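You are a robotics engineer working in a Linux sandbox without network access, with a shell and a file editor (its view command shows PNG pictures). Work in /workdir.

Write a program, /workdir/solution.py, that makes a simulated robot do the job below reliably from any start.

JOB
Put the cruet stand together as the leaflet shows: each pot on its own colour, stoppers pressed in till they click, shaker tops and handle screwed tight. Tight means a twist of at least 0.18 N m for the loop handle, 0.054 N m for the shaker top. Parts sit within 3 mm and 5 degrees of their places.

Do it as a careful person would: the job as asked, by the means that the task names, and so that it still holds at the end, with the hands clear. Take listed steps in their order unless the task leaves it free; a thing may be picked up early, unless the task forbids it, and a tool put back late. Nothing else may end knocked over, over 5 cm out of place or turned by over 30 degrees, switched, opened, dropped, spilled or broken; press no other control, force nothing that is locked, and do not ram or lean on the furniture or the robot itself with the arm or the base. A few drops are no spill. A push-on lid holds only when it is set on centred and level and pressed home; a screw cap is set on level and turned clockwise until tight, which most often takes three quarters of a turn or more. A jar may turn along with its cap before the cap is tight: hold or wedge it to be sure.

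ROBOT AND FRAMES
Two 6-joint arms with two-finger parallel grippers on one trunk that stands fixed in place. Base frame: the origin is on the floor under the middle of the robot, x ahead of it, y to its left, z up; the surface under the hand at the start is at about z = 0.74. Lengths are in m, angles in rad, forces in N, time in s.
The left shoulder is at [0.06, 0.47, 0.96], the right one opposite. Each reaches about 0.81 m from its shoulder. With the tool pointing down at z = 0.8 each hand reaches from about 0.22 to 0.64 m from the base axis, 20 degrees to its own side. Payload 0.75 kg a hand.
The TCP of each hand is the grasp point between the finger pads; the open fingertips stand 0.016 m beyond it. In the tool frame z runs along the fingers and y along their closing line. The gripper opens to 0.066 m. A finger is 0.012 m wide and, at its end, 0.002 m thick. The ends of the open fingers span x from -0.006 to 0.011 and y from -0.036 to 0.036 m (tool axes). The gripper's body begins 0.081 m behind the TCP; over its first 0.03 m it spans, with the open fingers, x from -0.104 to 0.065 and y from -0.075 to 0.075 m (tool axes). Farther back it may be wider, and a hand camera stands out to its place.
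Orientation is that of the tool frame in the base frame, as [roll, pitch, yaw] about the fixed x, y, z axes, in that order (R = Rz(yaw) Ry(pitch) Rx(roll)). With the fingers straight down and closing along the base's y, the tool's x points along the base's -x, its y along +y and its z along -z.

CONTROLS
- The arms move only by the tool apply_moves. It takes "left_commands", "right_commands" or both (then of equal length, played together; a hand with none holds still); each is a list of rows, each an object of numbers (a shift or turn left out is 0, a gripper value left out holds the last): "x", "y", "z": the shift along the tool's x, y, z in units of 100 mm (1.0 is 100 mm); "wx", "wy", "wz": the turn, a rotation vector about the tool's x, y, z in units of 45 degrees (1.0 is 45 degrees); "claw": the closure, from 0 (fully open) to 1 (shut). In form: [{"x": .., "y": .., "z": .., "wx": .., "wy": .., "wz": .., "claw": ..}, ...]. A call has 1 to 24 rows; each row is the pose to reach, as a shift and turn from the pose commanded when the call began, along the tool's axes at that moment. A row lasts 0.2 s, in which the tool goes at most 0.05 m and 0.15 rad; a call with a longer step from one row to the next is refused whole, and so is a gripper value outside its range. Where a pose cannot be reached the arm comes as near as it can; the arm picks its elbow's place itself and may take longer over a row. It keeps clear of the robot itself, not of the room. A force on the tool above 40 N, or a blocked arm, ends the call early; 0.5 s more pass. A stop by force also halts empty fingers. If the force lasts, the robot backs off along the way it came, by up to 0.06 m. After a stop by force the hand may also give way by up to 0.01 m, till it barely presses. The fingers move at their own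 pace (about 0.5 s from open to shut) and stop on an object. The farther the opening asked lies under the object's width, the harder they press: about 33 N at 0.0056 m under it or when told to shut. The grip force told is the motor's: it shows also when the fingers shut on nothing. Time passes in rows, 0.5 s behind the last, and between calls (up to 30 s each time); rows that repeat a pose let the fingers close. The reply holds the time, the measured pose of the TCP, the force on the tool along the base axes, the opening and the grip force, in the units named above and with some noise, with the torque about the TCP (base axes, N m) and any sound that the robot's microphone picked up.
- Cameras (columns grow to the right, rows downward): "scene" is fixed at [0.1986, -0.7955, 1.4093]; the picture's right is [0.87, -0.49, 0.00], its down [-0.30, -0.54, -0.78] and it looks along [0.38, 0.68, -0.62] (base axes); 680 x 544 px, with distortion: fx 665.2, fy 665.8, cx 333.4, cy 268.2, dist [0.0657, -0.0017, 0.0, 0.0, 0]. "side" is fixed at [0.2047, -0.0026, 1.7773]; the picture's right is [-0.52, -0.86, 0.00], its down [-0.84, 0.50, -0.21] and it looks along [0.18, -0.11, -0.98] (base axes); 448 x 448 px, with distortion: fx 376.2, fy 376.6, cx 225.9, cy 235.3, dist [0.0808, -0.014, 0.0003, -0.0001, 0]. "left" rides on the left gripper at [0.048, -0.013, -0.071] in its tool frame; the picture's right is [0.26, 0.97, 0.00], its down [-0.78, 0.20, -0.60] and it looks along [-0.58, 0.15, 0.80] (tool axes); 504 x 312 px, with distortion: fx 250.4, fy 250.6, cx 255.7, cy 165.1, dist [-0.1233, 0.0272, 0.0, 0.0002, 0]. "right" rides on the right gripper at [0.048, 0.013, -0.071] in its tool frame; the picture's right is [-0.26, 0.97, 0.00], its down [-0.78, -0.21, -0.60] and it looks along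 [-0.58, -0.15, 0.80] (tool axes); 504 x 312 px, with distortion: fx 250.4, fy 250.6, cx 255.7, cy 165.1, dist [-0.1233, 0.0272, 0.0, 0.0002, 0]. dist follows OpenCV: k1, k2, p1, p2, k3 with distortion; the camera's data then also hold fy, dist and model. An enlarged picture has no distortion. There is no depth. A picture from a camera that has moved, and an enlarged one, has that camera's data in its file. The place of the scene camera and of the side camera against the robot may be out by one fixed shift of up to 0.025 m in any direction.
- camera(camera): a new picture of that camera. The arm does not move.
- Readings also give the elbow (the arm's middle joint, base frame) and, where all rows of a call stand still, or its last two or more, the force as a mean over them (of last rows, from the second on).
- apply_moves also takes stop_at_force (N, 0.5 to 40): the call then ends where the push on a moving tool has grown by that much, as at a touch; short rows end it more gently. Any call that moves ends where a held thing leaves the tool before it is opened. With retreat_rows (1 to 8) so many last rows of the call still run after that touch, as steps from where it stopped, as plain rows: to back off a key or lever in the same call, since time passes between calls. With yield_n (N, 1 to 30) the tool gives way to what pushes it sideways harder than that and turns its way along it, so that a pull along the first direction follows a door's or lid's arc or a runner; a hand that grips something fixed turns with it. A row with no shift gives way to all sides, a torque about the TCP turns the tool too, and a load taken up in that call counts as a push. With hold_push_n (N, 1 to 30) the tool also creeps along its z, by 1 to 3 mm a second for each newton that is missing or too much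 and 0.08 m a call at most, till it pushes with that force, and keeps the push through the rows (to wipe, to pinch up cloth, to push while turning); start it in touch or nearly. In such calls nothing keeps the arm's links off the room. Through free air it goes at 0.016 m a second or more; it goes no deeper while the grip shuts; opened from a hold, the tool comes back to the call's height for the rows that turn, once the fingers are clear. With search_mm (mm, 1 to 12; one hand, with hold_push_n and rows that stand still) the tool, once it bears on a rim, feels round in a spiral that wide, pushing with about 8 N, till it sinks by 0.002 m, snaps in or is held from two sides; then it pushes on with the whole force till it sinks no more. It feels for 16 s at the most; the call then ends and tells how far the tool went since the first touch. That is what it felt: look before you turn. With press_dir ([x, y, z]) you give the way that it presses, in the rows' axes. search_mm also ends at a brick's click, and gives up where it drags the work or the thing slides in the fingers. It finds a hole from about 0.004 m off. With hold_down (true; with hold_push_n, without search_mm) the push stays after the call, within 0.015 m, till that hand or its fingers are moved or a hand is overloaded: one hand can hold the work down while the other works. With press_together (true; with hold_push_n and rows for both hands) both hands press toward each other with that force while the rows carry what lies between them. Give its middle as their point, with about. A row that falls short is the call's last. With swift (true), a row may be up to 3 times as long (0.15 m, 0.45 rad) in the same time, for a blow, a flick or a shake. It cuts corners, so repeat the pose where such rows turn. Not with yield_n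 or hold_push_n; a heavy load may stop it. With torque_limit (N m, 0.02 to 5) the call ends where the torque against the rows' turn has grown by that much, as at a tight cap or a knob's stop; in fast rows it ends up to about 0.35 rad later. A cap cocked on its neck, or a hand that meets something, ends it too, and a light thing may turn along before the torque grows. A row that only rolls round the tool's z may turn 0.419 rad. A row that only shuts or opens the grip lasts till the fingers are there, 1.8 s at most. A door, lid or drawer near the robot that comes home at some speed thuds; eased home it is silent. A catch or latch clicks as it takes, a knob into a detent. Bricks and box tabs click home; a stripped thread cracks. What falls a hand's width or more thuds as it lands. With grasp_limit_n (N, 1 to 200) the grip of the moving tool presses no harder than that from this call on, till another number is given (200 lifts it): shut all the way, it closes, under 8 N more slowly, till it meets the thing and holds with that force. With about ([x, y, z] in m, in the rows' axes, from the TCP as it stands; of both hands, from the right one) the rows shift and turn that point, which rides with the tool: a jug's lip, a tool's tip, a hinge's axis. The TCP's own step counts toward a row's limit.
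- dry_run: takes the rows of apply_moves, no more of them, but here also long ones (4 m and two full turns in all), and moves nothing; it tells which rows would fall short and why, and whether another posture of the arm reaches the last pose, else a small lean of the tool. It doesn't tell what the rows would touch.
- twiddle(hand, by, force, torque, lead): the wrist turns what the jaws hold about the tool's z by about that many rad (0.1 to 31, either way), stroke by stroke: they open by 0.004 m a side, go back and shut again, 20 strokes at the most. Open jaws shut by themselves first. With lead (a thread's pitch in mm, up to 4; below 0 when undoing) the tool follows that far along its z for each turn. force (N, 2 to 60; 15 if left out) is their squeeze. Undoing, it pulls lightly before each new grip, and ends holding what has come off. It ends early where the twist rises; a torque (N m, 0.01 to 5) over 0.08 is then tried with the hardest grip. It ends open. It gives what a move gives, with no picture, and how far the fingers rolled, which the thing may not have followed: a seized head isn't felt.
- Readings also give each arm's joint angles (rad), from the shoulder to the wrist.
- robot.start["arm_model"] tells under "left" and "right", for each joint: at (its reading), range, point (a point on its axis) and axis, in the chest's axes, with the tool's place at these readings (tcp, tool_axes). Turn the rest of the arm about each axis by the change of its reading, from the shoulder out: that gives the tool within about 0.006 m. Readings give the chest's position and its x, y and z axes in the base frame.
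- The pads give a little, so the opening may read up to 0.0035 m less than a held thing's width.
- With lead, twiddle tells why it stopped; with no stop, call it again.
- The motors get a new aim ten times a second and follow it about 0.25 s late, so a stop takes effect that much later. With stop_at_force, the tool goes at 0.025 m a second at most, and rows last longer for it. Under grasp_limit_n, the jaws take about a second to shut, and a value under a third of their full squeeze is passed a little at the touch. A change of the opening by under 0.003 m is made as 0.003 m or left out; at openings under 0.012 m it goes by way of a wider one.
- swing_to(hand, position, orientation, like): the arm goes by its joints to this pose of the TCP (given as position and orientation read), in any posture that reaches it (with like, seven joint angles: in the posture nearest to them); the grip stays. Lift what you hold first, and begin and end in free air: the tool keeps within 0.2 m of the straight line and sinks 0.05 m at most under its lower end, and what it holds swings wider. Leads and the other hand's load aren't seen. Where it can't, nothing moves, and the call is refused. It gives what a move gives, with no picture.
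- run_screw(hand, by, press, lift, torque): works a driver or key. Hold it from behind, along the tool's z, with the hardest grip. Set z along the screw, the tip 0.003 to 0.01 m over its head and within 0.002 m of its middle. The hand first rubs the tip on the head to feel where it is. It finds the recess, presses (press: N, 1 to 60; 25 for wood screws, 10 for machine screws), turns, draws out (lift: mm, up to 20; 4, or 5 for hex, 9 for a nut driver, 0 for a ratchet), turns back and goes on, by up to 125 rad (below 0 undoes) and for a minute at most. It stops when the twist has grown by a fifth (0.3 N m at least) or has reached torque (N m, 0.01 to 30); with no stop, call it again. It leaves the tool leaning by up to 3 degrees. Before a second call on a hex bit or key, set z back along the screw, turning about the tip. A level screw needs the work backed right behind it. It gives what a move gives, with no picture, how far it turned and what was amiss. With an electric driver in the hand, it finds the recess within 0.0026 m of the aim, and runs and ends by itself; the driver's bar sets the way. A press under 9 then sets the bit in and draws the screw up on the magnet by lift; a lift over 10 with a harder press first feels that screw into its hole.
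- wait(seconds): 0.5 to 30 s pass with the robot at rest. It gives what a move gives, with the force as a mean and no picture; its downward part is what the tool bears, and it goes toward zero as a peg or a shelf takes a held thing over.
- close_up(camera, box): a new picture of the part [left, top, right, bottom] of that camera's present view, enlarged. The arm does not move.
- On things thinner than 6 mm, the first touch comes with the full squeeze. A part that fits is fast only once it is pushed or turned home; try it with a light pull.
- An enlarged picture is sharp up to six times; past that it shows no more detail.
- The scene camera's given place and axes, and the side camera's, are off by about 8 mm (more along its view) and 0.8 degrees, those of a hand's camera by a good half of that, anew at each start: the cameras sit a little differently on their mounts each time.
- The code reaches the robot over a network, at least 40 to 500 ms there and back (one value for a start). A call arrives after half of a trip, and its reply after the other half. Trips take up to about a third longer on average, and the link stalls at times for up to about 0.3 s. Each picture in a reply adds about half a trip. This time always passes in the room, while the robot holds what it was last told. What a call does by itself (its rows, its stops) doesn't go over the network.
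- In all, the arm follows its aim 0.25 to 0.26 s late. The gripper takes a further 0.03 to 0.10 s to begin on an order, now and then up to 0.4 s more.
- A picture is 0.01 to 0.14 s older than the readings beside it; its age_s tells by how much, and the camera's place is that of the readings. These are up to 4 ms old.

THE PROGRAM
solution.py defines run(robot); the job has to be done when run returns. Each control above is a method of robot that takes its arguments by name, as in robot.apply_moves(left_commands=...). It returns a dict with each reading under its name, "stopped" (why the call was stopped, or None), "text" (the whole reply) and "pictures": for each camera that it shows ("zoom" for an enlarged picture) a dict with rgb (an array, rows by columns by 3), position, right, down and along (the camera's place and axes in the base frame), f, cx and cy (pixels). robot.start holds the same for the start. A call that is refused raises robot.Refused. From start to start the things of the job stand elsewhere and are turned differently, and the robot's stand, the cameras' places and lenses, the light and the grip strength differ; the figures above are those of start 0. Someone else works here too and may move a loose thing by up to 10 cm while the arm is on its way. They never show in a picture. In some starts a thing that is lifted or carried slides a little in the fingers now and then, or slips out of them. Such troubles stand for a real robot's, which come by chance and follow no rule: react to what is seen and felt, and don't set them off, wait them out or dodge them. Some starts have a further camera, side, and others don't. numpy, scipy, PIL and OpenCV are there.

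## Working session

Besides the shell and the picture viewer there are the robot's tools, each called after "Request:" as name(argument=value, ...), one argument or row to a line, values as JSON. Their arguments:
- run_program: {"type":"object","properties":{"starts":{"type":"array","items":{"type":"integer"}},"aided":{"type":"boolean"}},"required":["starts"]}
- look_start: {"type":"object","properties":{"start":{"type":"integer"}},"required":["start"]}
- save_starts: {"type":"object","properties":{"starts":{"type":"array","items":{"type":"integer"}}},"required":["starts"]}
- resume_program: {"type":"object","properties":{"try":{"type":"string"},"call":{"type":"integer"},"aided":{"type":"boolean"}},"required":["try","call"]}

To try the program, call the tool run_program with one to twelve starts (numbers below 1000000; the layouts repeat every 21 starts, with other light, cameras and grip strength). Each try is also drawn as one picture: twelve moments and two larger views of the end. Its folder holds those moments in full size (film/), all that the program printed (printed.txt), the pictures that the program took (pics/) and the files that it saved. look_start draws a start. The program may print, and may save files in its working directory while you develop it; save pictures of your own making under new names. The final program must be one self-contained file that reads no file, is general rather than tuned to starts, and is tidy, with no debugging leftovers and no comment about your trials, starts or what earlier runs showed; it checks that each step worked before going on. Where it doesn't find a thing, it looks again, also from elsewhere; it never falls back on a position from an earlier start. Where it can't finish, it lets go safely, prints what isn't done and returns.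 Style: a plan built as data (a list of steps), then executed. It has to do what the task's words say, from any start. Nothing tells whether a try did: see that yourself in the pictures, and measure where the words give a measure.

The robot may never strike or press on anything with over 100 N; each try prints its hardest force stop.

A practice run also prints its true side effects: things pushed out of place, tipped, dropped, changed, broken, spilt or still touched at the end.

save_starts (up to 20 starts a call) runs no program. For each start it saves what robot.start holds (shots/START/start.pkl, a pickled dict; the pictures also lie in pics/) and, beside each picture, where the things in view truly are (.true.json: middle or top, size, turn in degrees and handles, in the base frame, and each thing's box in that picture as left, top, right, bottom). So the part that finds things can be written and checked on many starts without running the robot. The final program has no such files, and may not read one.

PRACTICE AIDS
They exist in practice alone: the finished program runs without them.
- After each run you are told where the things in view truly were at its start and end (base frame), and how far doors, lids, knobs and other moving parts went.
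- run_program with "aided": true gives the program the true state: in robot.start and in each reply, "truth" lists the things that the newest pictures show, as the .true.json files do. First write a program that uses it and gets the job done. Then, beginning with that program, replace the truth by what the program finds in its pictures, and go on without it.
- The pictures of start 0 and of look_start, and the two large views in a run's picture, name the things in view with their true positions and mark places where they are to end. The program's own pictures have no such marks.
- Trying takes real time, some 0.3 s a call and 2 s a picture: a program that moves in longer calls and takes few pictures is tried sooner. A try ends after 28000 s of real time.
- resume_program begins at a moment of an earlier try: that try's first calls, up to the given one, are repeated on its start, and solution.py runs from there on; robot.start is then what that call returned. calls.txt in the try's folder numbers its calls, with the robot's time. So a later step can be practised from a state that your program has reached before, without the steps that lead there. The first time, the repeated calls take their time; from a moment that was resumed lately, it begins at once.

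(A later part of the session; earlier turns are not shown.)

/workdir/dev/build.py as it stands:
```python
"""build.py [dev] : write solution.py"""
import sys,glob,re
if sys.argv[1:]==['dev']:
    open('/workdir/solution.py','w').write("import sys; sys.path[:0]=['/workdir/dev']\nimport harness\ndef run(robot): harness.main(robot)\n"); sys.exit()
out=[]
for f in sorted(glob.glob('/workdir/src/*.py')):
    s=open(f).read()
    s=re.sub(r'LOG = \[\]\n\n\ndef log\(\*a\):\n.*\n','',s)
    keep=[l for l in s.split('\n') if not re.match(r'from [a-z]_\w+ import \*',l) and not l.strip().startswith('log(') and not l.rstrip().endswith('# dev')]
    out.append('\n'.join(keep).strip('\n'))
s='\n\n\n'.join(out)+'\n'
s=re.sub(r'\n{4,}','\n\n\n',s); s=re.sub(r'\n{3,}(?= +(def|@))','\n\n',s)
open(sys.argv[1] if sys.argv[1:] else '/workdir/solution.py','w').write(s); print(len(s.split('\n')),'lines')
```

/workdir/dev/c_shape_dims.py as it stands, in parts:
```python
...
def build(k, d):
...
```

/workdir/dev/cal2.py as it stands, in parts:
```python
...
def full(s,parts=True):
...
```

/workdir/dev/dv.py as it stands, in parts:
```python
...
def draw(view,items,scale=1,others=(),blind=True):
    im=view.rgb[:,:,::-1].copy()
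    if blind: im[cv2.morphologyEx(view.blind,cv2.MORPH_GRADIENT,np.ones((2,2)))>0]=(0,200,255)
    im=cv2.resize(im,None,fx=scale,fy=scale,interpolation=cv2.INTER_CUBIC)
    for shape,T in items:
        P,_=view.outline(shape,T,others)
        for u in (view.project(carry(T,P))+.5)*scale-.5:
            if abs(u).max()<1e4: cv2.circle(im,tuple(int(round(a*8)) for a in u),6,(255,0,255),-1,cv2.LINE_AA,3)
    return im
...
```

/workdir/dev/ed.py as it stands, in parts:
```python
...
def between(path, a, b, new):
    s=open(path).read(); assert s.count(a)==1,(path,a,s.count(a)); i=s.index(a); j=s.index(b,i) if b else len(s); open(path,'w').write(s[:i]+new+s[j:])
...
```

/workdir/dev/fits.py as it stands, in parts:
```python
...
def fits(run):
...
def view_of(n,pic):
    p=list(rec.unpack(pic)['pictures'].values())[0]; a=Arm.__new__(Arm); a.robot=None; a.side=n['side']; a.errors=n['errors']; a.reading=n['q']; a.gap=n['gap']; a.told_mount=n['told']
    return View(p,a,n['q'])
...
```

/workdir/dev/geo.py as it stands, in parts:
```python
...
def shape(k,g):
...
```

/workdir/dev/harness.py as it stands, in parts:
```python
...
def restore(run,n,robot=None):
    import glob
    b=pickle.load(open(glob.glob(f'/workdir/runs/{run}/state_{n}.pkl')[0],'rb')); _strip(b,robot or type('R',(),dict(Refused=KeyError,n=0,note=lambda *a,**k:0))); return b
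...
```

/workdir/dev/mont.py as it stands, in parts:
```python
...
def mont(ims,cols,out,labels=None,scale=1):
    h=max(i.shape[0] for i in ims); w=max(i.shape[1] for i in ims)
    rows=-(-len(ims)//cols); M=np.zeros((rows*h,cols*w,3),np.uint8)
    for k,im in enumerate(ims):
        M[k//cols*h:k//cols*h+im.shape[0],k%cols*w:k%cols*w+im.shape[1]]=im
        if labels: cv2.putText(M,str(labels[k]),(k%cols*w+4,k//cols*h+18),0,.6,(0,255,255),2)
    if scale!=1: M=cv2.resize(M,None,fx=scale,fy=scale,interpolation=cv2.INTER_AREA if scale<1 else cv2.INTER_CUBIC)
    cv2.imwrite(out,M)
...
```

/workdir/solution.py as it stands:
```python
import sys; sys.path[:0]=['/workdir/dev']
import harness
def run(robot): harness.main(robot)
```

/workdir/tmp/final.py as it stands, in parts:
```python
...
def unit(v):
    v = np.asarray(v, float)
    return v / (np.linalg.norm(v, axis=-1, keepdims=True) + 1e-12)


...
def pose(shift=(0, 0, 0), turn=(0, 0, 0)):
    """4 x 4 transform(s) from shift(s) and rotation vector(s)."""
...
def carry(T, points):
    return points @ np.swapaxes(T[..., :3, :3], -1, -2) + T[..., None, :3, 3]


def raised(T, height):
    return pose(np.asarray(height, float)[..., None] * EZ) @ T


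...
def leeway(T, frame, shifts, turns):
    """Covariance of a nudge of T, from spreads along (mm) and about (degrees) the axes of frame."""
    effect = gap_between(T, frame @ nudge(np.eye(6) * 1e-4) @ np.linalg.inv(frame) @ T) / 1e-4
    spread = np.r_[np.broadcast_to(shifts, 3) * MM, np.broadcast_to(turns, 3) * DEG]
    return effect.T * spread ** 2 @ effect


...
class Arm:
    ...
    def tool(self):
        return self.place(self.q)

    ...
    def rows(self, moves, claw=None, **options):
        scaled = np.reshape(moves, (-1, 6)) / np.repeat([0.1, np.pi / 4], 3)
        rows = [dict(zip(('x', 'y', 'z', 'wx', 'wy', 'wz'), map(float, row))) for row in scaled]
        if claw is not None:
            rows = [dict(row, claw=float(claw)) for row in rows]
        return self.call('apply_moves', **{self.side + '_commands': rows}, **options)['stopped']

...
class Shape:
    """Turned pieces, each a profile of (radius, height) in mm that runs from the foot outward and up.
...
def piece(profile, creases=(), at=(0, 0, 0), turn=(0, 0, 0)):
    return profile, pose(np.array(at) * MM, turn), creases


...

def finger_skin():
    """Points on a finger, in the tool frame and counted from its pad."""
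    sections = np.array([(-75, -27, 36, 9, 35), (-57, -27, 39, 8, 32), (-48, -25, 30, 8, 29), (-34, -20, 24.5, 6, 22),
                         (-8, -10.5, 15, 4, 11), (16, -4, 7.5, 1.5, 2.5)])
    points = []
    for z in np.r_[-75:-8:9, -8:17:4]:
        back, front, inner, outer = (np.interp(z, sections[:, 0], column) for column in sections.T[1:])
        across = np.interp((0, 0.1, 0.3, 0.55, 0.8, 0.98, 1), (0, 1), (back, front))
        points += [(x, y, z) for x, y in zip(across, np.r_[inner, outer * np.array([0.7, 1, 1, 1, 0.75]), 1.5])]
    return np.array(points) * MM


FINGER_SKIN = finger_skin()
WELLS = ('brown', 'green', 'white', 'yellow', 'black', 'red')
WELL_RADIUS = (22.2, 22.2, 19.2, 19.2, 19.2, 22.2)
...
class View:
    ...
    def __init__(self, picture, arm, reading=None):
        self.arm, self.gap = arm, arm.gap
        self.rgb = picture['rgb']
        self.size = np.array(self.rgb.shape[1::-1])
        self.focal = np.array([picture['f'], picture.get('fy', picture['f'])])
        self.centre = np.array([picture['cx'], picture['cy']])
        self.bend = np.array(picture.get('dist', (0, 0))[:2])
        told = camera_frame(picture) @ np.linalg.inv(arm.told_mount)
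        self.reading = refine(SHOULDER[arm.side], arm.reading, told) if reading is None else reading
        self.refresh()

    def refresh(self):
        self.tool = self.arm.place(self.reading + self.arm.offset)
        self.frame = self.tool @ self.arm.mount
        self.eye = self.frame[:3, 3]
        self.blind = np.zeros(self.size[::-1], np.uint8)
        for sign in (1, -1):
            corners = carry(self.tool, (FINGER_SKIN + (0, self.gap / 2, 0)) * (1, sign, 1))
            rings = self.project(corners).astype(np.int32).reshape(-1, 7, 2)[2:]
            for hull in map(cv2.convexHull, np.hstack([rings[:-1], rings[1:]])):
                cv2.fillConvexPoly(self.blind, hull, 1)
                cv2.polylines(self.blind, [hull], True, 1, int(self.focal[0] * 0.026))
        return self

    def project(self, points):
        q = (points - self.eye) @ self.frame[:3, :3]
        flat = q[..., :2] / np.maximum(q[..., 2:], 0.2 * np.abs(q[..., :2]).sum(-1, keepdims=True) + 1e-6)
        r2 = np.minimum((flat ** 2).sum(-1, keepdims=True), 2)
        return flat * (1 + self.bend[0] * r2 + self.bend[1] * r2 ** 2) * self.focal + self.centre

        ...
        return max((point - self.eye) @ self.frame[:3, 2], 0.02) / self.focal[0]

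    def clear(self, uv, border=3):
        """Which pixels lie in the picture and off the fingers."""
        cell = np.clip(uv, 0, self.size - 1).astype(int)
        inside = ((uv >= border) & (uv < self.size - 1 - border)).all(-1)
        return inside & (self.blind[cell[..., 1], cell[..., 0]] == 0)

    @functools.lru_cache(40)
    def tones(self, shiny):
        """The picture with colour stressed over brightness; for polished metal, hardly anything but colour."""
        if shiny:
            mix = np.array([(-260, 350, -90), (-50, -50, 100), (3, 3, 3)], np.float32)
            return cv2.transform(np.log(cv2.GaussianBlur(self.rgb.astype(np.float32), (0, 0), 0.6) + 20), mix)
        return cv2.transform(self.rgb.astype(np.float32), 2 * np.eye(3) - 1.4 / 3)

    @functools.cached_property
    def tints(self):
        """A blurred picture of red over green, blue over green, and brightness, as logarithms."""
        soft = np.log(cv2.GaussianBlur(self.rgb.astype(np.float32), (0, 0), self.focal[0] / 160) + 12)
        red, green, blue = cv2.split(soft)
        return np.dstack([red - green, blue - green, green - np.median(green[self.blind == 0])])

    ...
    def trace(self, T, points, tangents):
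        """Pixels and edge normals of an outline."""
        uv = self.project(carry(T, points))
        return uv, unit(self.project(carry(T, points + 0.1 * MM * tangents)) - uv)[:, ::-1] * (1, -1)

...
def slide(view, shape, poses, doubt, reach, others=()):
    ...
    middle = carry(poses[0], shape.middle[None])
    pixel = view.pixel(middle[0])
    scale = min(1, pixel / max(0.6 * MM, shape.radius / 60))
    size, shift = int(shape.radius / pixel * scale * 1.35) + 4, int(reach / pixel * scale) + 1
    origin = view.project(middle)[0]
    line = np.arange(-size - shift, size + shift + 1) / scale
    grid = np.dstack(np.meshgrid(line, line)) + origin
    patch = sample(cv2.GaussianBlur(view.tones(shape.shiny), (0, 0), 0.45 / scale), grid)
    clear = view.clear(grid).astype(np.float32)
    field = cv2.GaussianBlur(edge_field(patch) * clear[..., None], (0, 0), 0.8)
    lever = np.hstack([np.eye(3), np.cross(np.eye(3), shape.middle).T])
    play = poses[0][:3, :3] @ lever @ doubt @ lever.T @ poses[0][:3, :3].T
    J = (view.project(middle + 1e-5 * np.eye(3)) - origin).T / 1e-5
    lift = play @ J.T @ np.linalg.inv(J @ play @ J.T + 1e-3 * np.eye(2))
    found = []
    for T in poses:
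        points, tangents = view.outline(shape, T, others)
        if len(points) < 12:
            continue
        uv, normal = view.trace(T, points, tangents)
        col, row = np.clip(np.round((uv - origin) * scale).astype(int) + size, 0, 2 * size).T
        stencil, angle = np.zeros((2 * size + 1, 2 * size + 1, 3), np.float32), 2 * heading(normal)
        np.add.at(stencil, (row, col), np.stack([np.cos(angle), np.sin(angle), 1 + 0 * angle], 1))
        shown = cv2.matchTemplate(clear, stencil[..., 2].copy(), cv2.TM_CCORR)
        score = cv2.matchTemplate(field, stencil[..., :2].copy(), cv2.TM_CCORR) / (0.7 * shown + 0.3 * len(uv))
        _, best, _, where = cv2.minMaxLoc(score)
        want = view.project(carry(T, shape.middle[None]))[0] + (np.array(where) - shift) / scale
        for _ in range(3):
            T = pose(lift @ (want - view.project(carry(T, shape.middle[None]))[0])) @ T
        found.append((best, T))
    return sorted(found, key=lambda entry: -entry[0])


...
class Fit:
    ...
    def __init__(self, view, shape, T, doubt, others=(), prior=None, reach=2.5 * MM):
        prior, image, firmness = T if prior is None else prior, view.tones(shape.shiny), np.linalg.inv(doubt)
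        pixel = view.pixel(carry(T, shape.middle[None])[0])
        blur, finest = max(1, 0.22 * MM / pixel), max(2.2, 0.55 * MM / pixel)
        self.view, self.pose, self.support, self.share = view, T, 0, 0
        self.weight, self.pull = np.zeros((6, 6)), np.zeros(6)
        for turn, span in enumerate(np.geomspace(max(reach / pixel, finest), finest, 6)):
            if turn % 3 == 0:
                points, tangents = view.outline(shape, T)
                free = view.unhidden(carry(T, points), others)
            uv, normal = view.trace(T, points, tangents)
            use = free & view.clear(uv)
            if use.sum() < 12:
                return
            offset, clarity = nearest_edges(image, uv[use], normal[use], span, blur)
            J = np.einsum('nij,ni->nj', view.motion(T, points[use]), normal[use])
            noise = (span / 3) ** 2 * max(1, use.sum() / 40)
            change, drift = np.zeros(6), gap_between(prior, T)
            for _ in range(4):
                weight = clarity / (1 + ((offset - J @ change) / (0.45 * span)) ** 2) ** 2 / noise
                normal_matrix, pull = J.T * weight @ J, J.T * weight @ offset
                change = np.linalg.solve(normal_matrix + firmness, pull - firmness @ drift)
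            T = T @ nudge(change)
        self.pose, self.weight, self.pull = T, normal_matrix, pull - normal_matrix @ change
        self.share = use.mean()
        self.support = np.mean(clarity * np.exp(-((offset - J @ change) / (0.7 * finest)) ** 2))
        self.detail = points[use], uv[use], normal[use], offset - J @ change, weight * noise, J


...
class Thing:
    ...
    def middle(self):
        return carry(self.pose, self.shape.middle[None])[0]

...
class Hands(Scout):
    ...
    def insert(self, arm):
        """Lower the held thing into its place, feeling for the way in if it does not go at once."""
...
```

View /workdir/tmp/m.png

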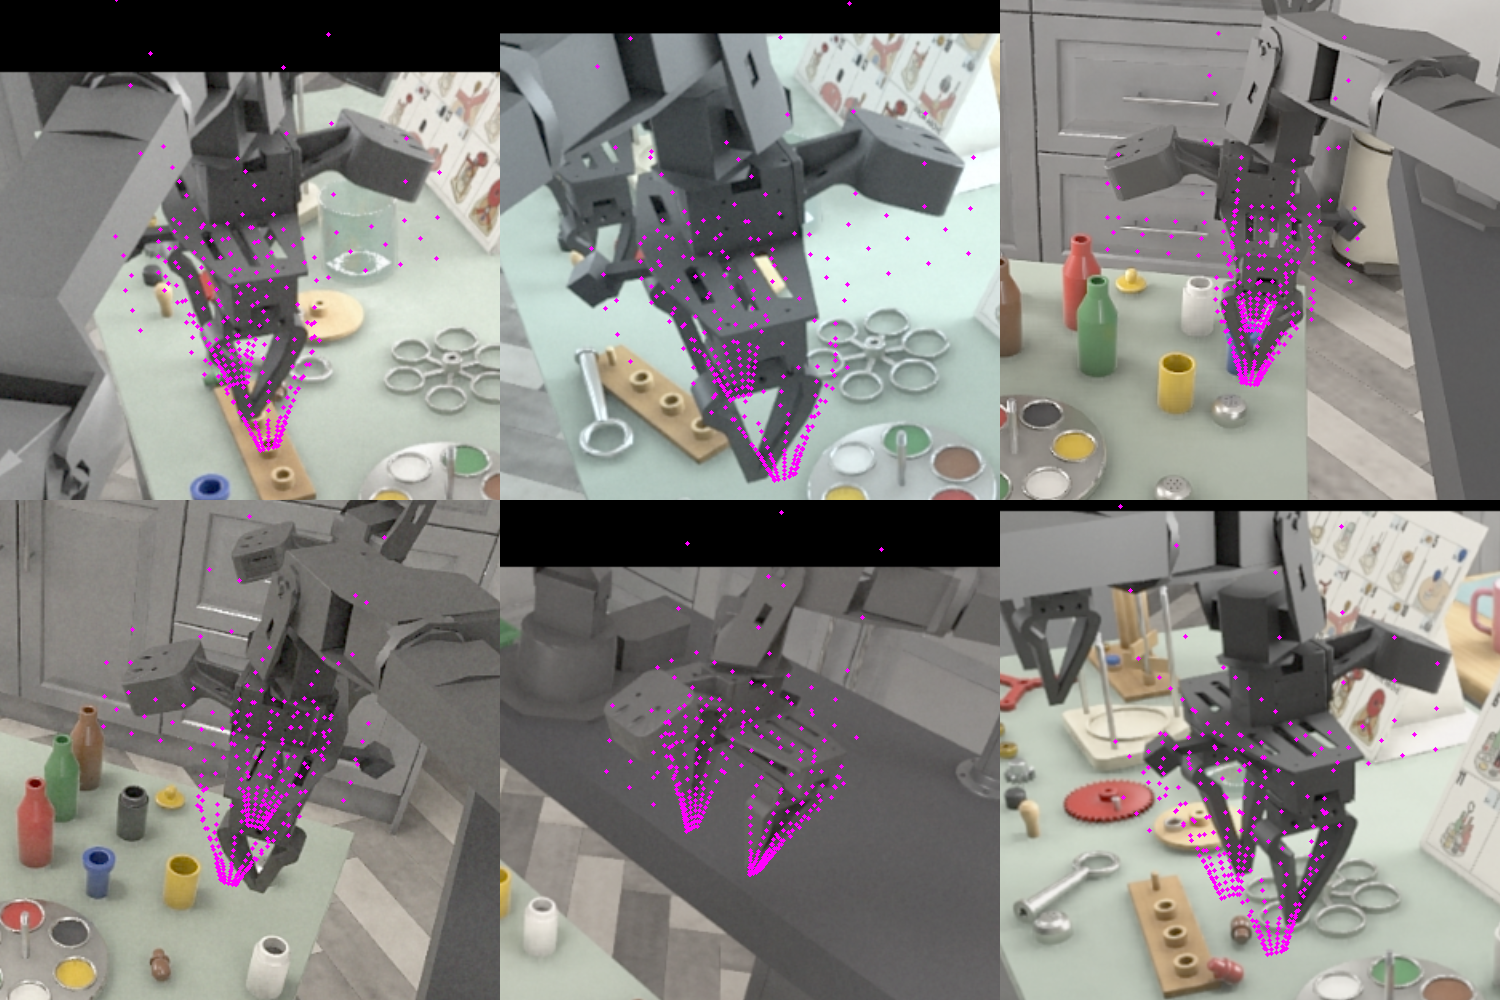

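```bash
cd /workdir
python3 - <<'EOF'
import sys; sys.path.insert(0,'/workdir/dev'); from ed import *
between(C,"def finger_skin():","WELLS = (",'''def finger_rings(levels):
    """Points round a finger at these levels (mm), in the tool frame and counted from its pad."""
    sections = np.array([(-75, -27, 36, 9, 35), (-57, -27, 39, 8, 32), (-48, -25, 30, 8, 29), (-34, -20, 24.5, 6, 22),
                         (-8, -10.5, 15, 4, 11), (16, -4, 7.5, 1.5, 2.5)])
    points = []
    for z in levels:
        back, front, inner, outer = (np.interp(z, sections[:, 0], column) for column in sections.T[1:])
        across = np.interp((0, 0.1, 0.3, 0.55, 0.8, 0.98, 1), (0, 1), (back, front))
        points += [(x, y, z) for x, y in zip(across, np.r_[inner, outer * np.array([0.7, 1, 1, 1, 0.75]), 1.5])]
    return np.array(points) * MM


FINGER_SKIN = finger_rings(np.r_[-75:-8:9, -8:17:4])
FINGER_FACES = [ConvexHull(finger_rings(ends)).equations for ends in ((-57, -48), (-48, -34), (-34, -8), (-8, 16))]
''')
between(D,"        self.blind = np.zeros(","    def project(",'''        self.veil = self.finger_depths()
        return self

    def finger_depths(self):
        """For each 4 x 4 block of pixels, how far off the finger is that shows there; infinite where none does."""
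        flat = straight = (np.dstack(np.meshgrid(*(np.arange(2, n + 3, 4) for n in self.size))) - self.centre) / self.focal
        for _ in range(4):
            r2 = (straight ** 2).sum(-1, keepdims=True)
            straight = flat / (1 + self.bend[0] * r2 + self.bend[1] * r2 ** 2)
        mount, depths = self.arm.mount, np.full(flat.shape[:2], np.inf)
        rays = unit(np.dstack([straight, np.ones(depths.shape)])).reshape(-1, 3) @ mount[:3, :3].T
        for mirror in ((1, 1, 1), (1, -1, 1)):
            for faces in FINGER_FACES:
                ahead = 0.8 * MM - faces @ np.append(mount[:3, 3] * mirror - self.gap / 2 * EY, 1)
                pace = (faces[:, :3] * mirror / ahead[:, None]).astype(np.float32) @ rays.T.astype(np.float32)
                enter, leave = pace[ahead < 0].min(0, initial=9e9), pace[ahead > 0].max(0, initial=0)
                depths = np.minimum(depths, np.where(enter > leave, 1 / np.maximum(enter, 1e-9), np.inf).reshape(depths.shape))
        return ndimage.minimum_filter(depths, 3)

''')
between(D,"    def clear(self","    @functools.lru",'''    def clear(self, uv, border=3, depth=np.inf):
        """Which pixels lie in the picture, with no finger nearer than depth."""
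        cell = np.clip(uv, 0, self.size - 1).astype(int) // 4
        inside = ((uv >= border) & (uv < self.size - 1 - border)).all(-1)
        return inside & (self.veil[cell[..., 1], cell[..., 0]] >= depth)

    def shows(self, points):
        return self.clear(self.project(points), depth=np.linalg.norm(points - self.eye, axis=-1))

''')
sub(D,"np.median(green[self.blind == 0])","np.median(green[::4, ::4][np.isinf(self.veil[:len(green[::4]), :len(green[0, ::4])])])")
sub(D,"    clear = view.clear(grid).astype(np.float32)\n","    nearest = np.linalg.norm(carry(poses[0], shape.skin) - view.eye, axis=1).min()\n    clear = view.clear(grid, depth=nearest).astype(np.float32)\n")
sub(D,"""        if len(points) < 12:
            continue
        uv, normal = view.trace(T, points, tangents)
""","""        whole = len(points)
        if nearest < 0.11:
            points, tangents = (rows[view.shows(carry(T, points))] for rows in (points, tangents))
        if len(points) < 12:
            continue
        uv, normal = view.trace(T, points, tangents)
""")
sub(D,"(0.7 * shown + 0.3 * len(uv))","(0.7 * shown + 0.3 * whole)")
sub(D,"use = free & view.clear(uv)","use = free & view.shows(carry(T, points))")
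sub('/workdir/dev/dv.py',"    if blind: im[cv2.morphologyEx(view.blind,cv2.MORPH_GRADIENT,np.ones((2,2)))>0]=(0,200,255)","    m=np.isfinite(view.veil).repeat(4,0).repeat(4,1)[:im.shape[0],:im.shape[1]].astype(np.uint8)\n    if blind: im[cv2.morphologyEx(m,cv2.MORPH_GRADIENT,np.ones((2,2)))>0]=(0,200,255)")
sub('/workdir/dev/dv.py',"""        for u in (view.project(carry(T,P))+.5)*scale-.5:
            if abs(u).max()<1e4: cv2.circle(im,tuple(int(round(a*8)) for a in u),6,(255,0,255),-1,cv2.LINE_AA,3)""","""        for u,ok in zip((view.project(carry(T,P))+.5)*scale-.5,view.shows(carry(T,P))):
            if abs(u).max()<1e4: cv2.circle(im,tuple(int(round(a*8)) for a in u),6,(255,0,255) if ok else (255,160,0),-1,cv2.LINE_AA,3)""")
EOF
grep -n "blind" src/*.py; OMP_NUM_THREADS=1 python3 dev/fits.py 024_start21 167:169 364 1111 1140:1142 576 542 109
```

```text
(no output)
```

View /workdir/tmp/m.png

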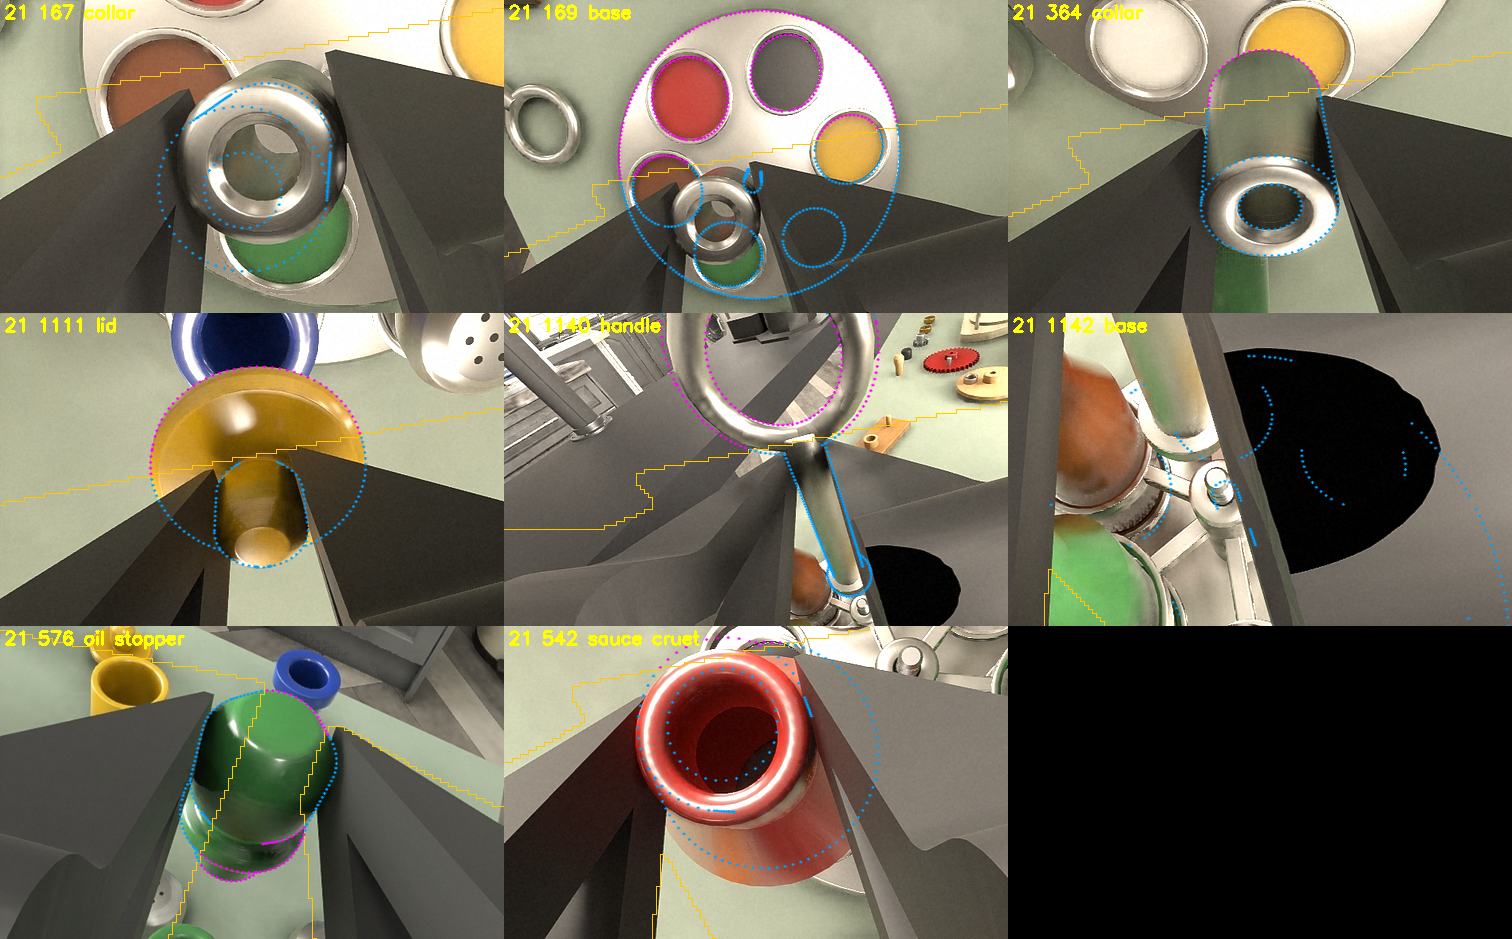

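```bash
cd /workdir && cat > dev/veil.py <<'EOF'
from fits import *; from scipy.optimize import minimize
data=[]
for run in ('024_start21','024_start22','024_start26','024_start28'):
    for n,pic in fits(run)[::2]:
        v=view_of(n,pic); im=cv2.resize(v.rgb,None,fx=1/8,fy=1/8,interpolation=cv2.INTER_AREA).astype(float)[:39,:63]; R,G,B=im.transpose(2,0,1)
        flat=st=(np.dstack(np.meshgrid(np.arange(63)*8+3.5,np.arange(39)*8+3.5))-v.centre)/v.focal
        for _ in range(5): r2=(st**2).sum(-1,keepdims=True); st=flat/(1+v.bend[0]*r2+v.bend[1]*r2**2)
        rays=unit(np.dstack([st,np.ones(R.shape)]))@v.arm.mount[:3,:3].T
        W=rays@v.tool[:3,:3].T; hit=v.eye+W*((TABLE-v.eye[2])/np.minimum(W[...,2],-1e-3))[...,None]
        ontable=(hit[...,0]>.29)&(hit[...,0]<.65)&(abs(hit[...,1]+.05)<.3)
        free=(G>100)&(G-R>5)&(G-B>8); dark=(G<95)&(im.max(2)-im.min(2)<14)&ontable
        if dark.sum()>80 and free.sum()>150:
            k=free|dark; data.append((v.arm.mount[:3,3],v.gap,rays[k].astype(np.float32),dark[k]))
print(len(data),sorted(round(d[1]*1e3) for d in data)[::6])
Z=(16,-14,-52)
def rings(p): p=p.reshape(3,4,2); return np.concatenate([p,np.broadcast_to(np.array(Z,float)[:,None,None],(3,4,1))],2)*MM
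def loss(p,report=False):
    r=rings(p); F=[ConvexHull(r[k:k+2].reshape(-1,3)).equations for k in range(2)]; a=b=0
    for eye,gap,rays,dark in data:
        m=np.zeros(len(rays),bool)
        for mirror in ((1,1,1),(1,-1,1)):
            for f in F:
                ahead=-f@np.append(eye*mirror-gap/2*EY,1); pace=(f[:,:3]*mirror/ahead[:,None]).astype(np.float32)@rays.T
                m|=pace[ahead<0].min(0,initial=9e9)>pace[ahead>0].max(0,initial=0)
        a+=(m&~dark).sum(); b+=(~m&dark).sum()
    return (a,b) if report else (a+b)+.3*((p-p0)**2).sum()
p0=np.array([[(-4,0),(-3,2.5),(6,2.5),(7,0)],[(-12,2),(-8,12),(14,12),(16,2)],[(-25,6),(-20,29),(26,29),(28,8)]],float).ravel()
p=p0.copy(); best=loss(p); print(loss(p,1),sum(len(d[3]) for d in data))
for step in (4,2,2,1,1,.5):
    for i in range(len(p)):
        for s in (step,-step):
            while True:
                q=p.copy(); q[i]+=s; l=loss(q)
                if l<best: p,best=q,l
                else: break
    print(step,loss(p,1),p.reshape(3,8).tolist(),flush=True)
EOF
time OMP_NUM_THREADS=1 python3 dev/veil.py
```

```text
58 [18, 19, 21, 21, 28, 29, 30, 35, 37, 45]
(np.int64(582), np.int64(7206)) 73083
4 (np.int64(953), np.int64(5542)) [[-4.0, 0.0, -3.0, 2.5, 10.0, 2.5, 7.0, 0.0], [-12.0, 2.0, -8.0, 12.0, 14.0, 16.0, 16.0, 2.0], [-25.0, 6.0, -20.0, 33.0, 26.0, 33.0, 28.0, 8.0]]
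2 (np.int64(873), np.int64(5576)) [[-6.0, 0.0, -3.0, 2.5, 10.0, 0.5, 7.0, 0.0], [-12.0, 2.0, -8.0, 12.0, 14.0, 16.0, 16.0, 2.0], [-25.0, 6.0, -20.0, 29.0, 26.0, 33.0, 28.0, 8.0]]
2 (np.int64(873), np.int64(5576)) [[-6.0, 0.0, -3.0, 2.5, 10.0, 0.5, 7.0, 0.0], [-12.0, 2.0, -8.0, 12.0, 14.0, 16.0, 16.0, 2.0], [-25.0, 6.0, -20.0, 29.0, 26.0, 33.0, 28.0, 8.0]]
1 (np.int64(913), np.int64(5515)) [[-6.0, 0.0, -3.0, 2.5, 10.0, 1.5, 7.0, 0.0], [-12.0, 2.0, -8.0, 12.0, 14.0, 16.0, 16.0, 1.0], [-25.0, 6.0, -20.0, 29.0, 25.0, 34.0, 28.0, 8.0]]
1 (np.int64(786), np.int64(5529)) [[-6.0, 0.0, -3.0, 2.5, 9.0, 2.5, 7.0, 0.0], [-12.0, 2.0, -8.0, 12.0, 14.0, 17.0, 16.0, 1.0], [-25.0, 6.0, -20.0, 29.0, 24.0, 34.0, 28.0, 8.0]]
0.5 (np.int64(786), np.int64(5529)) [[-6.0, 0.0, -3.0, 2.5, 9.0, 2.5, 7.0, 0.0], [-12.0, 2.0, -8.0, 12.0, 14.0, 17.0, 16.0, 1.0], [-25.0, 6.0, -20.0, 29.0, 24.0, 34.0, 28.0, 8.0]]
real	0m4.481s
user	0m4.187s
sys	0m0.132s
```

```bash
cd /workdir && python3 - <<'EOF'
import sys; sys.path.insert(0,'/workdir/dev'); from ed import *
between(C,"def finger_rings(","WELLS = (",'''def finger_skin():
    """Points round a finger, in the tool frame and counted from its pad."""
    sections = np.array([(-75, -27, 36, 9, 35), (-57, -27, 39, 8, 32), (-48, -25, 30, 8, 29), (-34, -20, 24.5, 6, 22),
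                         (-8, -10.5, 15, 4, 11), (16, -4, 7.5, 1.5, 2.5)])
    points = []
    for z in np.r_[-75:-8:9, -8:17:4]:
        back, front, inner, outer = (np.interp(z, sections[:, 0], column) for column in sections.T[1:])
        across = np.interp((0, 0.1, 0.3, 0.55, 0.8, 0.98, 1), (0, 1), (back, front))
        points += [(x, y, z) for x, y in zip(across, np.r_[inner, outer * np.array([0.7, 1, 1, 1, 0.75]), 1.5])]
    return np.array(points) * MM


FINGER_SKIN = finger_skin()
# The finger as the camera sees it: two convex pieces between three rings of corners.
FINGER_RINGS = np.array([[(-5, 0, 16), (-3, 2.5, 16), (8, 2.5, 16), (7, 0, 16)],
                         [(-12, 2, -14), (-8, 12, -14), (14, 17, -14), (16, 1, -14)],
                         [(-25, 6, -52), (-20, 29, -52), (24, 34, -52), (28, 8, -52)]]) * MM
FINGER_FACES = [ConvexHull(np.vstack(FINGER_RINGS[k:k + 2])).equations for k in range(2)]
''')
sub(D,"ahead = 0.8 * MM - faces","ahead = 0.3 * MM - faces")
EOF
OMP_NUM_THREADS=1 python3 dev/fits.py 024_start21 167:169 364 1111 1140 576 542 109 1129 024_start26 590 024_start28 1003 024_start22 412
```

```text
(no output)
```

View /workdir/tmp/m.png

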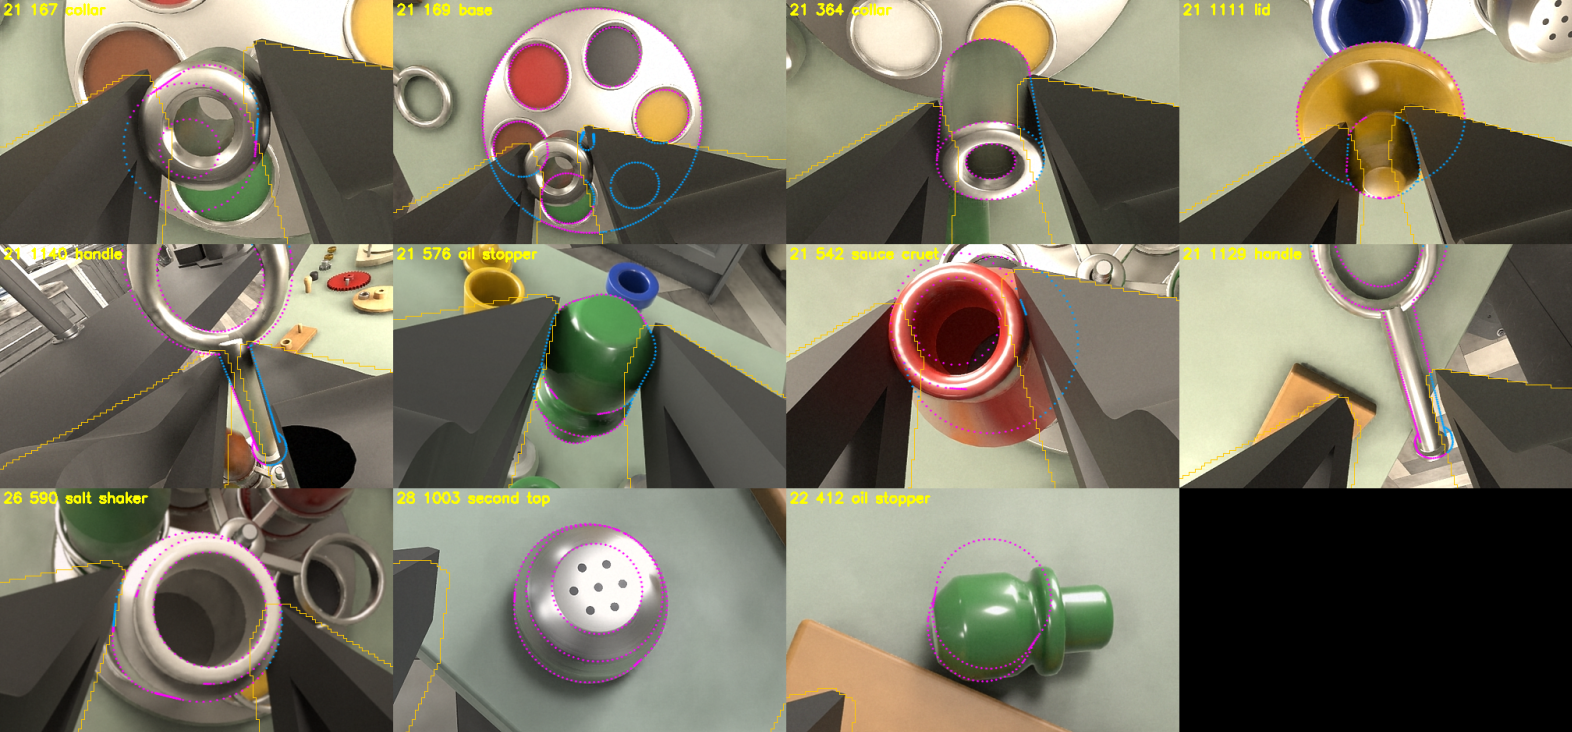

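```bash
cd /workdir && python3 - <<'EOF'
import sys; sys.path.insert(0,'/workdir/dev'); from ed import *
sub(D,"self.arm, self.gap = arm, arm.gap","self.arm, self.gap = arm, arm.gap + 1.5 * MM * bool(arm.load)")
sub('/workdir/dev/fits.py',"a.robot=None;","a.robot=a.load=None;")
EOF
cat > dev/dim4.py <<'EOF'
from fits import *; import itertools
F=[(n,p) for n,p in fits('024_start21') if n['name']=='handle']; print([n['pic'] for n,p in F])
V=[(view_of(n,p),n) for n,p in F]
def handle(R,r,H,top=6.55,bot=8.5):
    tube=np.stack([R+r*np.cos(np.arange(21)*np.pi/10),r*np.sin(np.arange(21)*np.pi/10)],1).round(9)
    return Shape(piece([(0,0),(12,0),(12.2,.2),(12.2,4.8),(12,5),(bot,5),(top,H-R),(0,H-R)]),piece(tube,(),(0,0,H),EY*np.pi/2))
def score(sh,show=False):
    out=[];ims=[]
    for v,n in V:
        T=n['pose']; others=[(SHAPES[k],P) for k,P in n['others']]; C=leeway(T,pose(carry(T,sh.middle[None])[0]),3,(2,2,6) if n['pic']<1200 else (1,1,6))
        f=max((Fit(v,sh,Fit(v,sh,raised(T,z*MM),C,others,T,3*MM).pose,C,others,T,1*MM) for z in (0,-4,-8)),key=lambda f:f.support); out.append((f.support,f.pose[2,3]*1e3-740))
        if show: ims.append(draw(v,[(sh,f.pose)],1,others))
    if show: mont(ims,3,'tmp/m.png')
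    return np.array(out).T
if __name__=='__main__':
    res=[]
    for R,r,H in itertools.product((20,20.5,21),(3.6,4,4.4),(115,117)):
        s=score(handle(R,r,H)); res.append((s[0].mean(),R,r,H)); print(R,r,H,'%.3f'%s[0].mean(),s[0],s[1,2:].round(1),flush=True)
    score(handle(*max(res)[1:]),True)
EOF
time OMP_NUM_THREADS=1 python3 dev/dim4.py
```

```text
[1129, 1140, 1159, 1338, 1342, 1368, 1372, 1419, 1422]
20 3.6 115 0.542 [0.56 0.74 0.7  0.49 0.51 0.48 0.45 0.5  0.45] [66.9 65.1 67.  63.2 64.7 55.9 59.3]
20 3.6 117 0.538 [0.53 0.74 0.7  0.51 0.52 0.43 0.46 0.48 0.46] [64.9 64.1 65.6 68.4 63.2 56.8 59. ]
20 4 115 0.556 [0.57 0.71 0.65 0.57 0.54 0.51 0.49 0.51 0.47] [65.7 63.9 65.8 62.8 64.9 55.9 59. ]
20 4 117 0.546 [0.52 0.71 0.66 0.59 0.54 0.45 0.5  0.48 0.46] [63.9 62.3 64.1 65.7 63.8 57.1 58. ]
20 4.4 115 0.539 [0.56 0.65 0.64 0.53 0.5  0.54 0.43 0.5  0.48] [65.9 64.2 64.1 62.8 64.3 57.  58.6]
20 4.4 117 0.520 [0.52 0.64 0.64 0.54 0.48 0.43 0.44 0.5  0.48] [64.7 62.9 63.9 65.6 63.5 55.2 58.2]
20.5 3.6 115 0.561 [0.55 0.72 0.72 0.53 0.54 0.54 0.5  0.51 0.45] [67.4 65.8 65.7 63.4 65.3 56.6 59.5]
20.5 3.6 117 0.555 [0.52 0.72 0.73 0.55 0.57 0.46 0.52 0.48 0.45] [65.3 65.7 64.8 66.9 63.9 59.8 58.3]
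20.5 4 115 0.575 [0.56 0.76 0.7  0.6  0.58 0.46 0.56 0.5  0.46] [68.9 63.9 65.6 64.1 64.8 56.7 58.7]
20.5 4 117 0.566 [0.53 0.77 0.74 0.6  0.59 0.47 0.46 0.49 0.46] [67.9 62.3 63.9 65.3 63.2 55.9 58.1]
20.5 4.4 115 0.540 [0.56 0.64 0.65 0.56 0.54 0.53 0.42 0.5  0.46] [66.7 63.8 63.4 63.1 64.7 57.2 58.2]
20.5 4.4 117 0.530 [0.56 0.65 0.65 0.57 0.53 0.45 0.43 0.48 0.47] [65.9 62.4 61.7 65.  64.3 56.9 57.8]
21 3.6 115 0.576 [0.55 0.73 0.75 0.56 0.62 0.46 0.55 0.51 0.45] [67.2 65.9 65.2 64.1 64.1 56.7 57.8]
21 3.6 117 0.574 [0.54 0.72 0.76 0.57 0.61 0.47 0.55 0.51 0.45] [65.2 64.2 62.  65.3 62.4 55.7 58.2]
21 4 115 0.599 [0.55 0.83 0.77 0.65 0.67 0.45 0.5  0.49 0.47] [69.4 64.2 63.4 64.2 64.4 56.9 59.8]
21 4 117 0.606 [0.54 0.82 0.78 0.68 0.66 0.44 0.62 0.46 0.46] [67.3 62.1 61.6 66.3 61.2 57.3 58.6]
21 4.4 115 0.526 [0.54 0.55 0.65 0.61 0.56 0.45 0.4  0.49 0.48] [67.2 60.3 60.7 65.1 64.8 55.7 58.7]
21 4.4 117 0.537 [0.55 0.65 0.66 0.62 0.56 0.42 0.41 0.48 0.48] [66.9 58.7 59.  65.  64.7 59.2 57.7]
real	0m21.398s
user	0m21.061s
sys	0m0.051s
```

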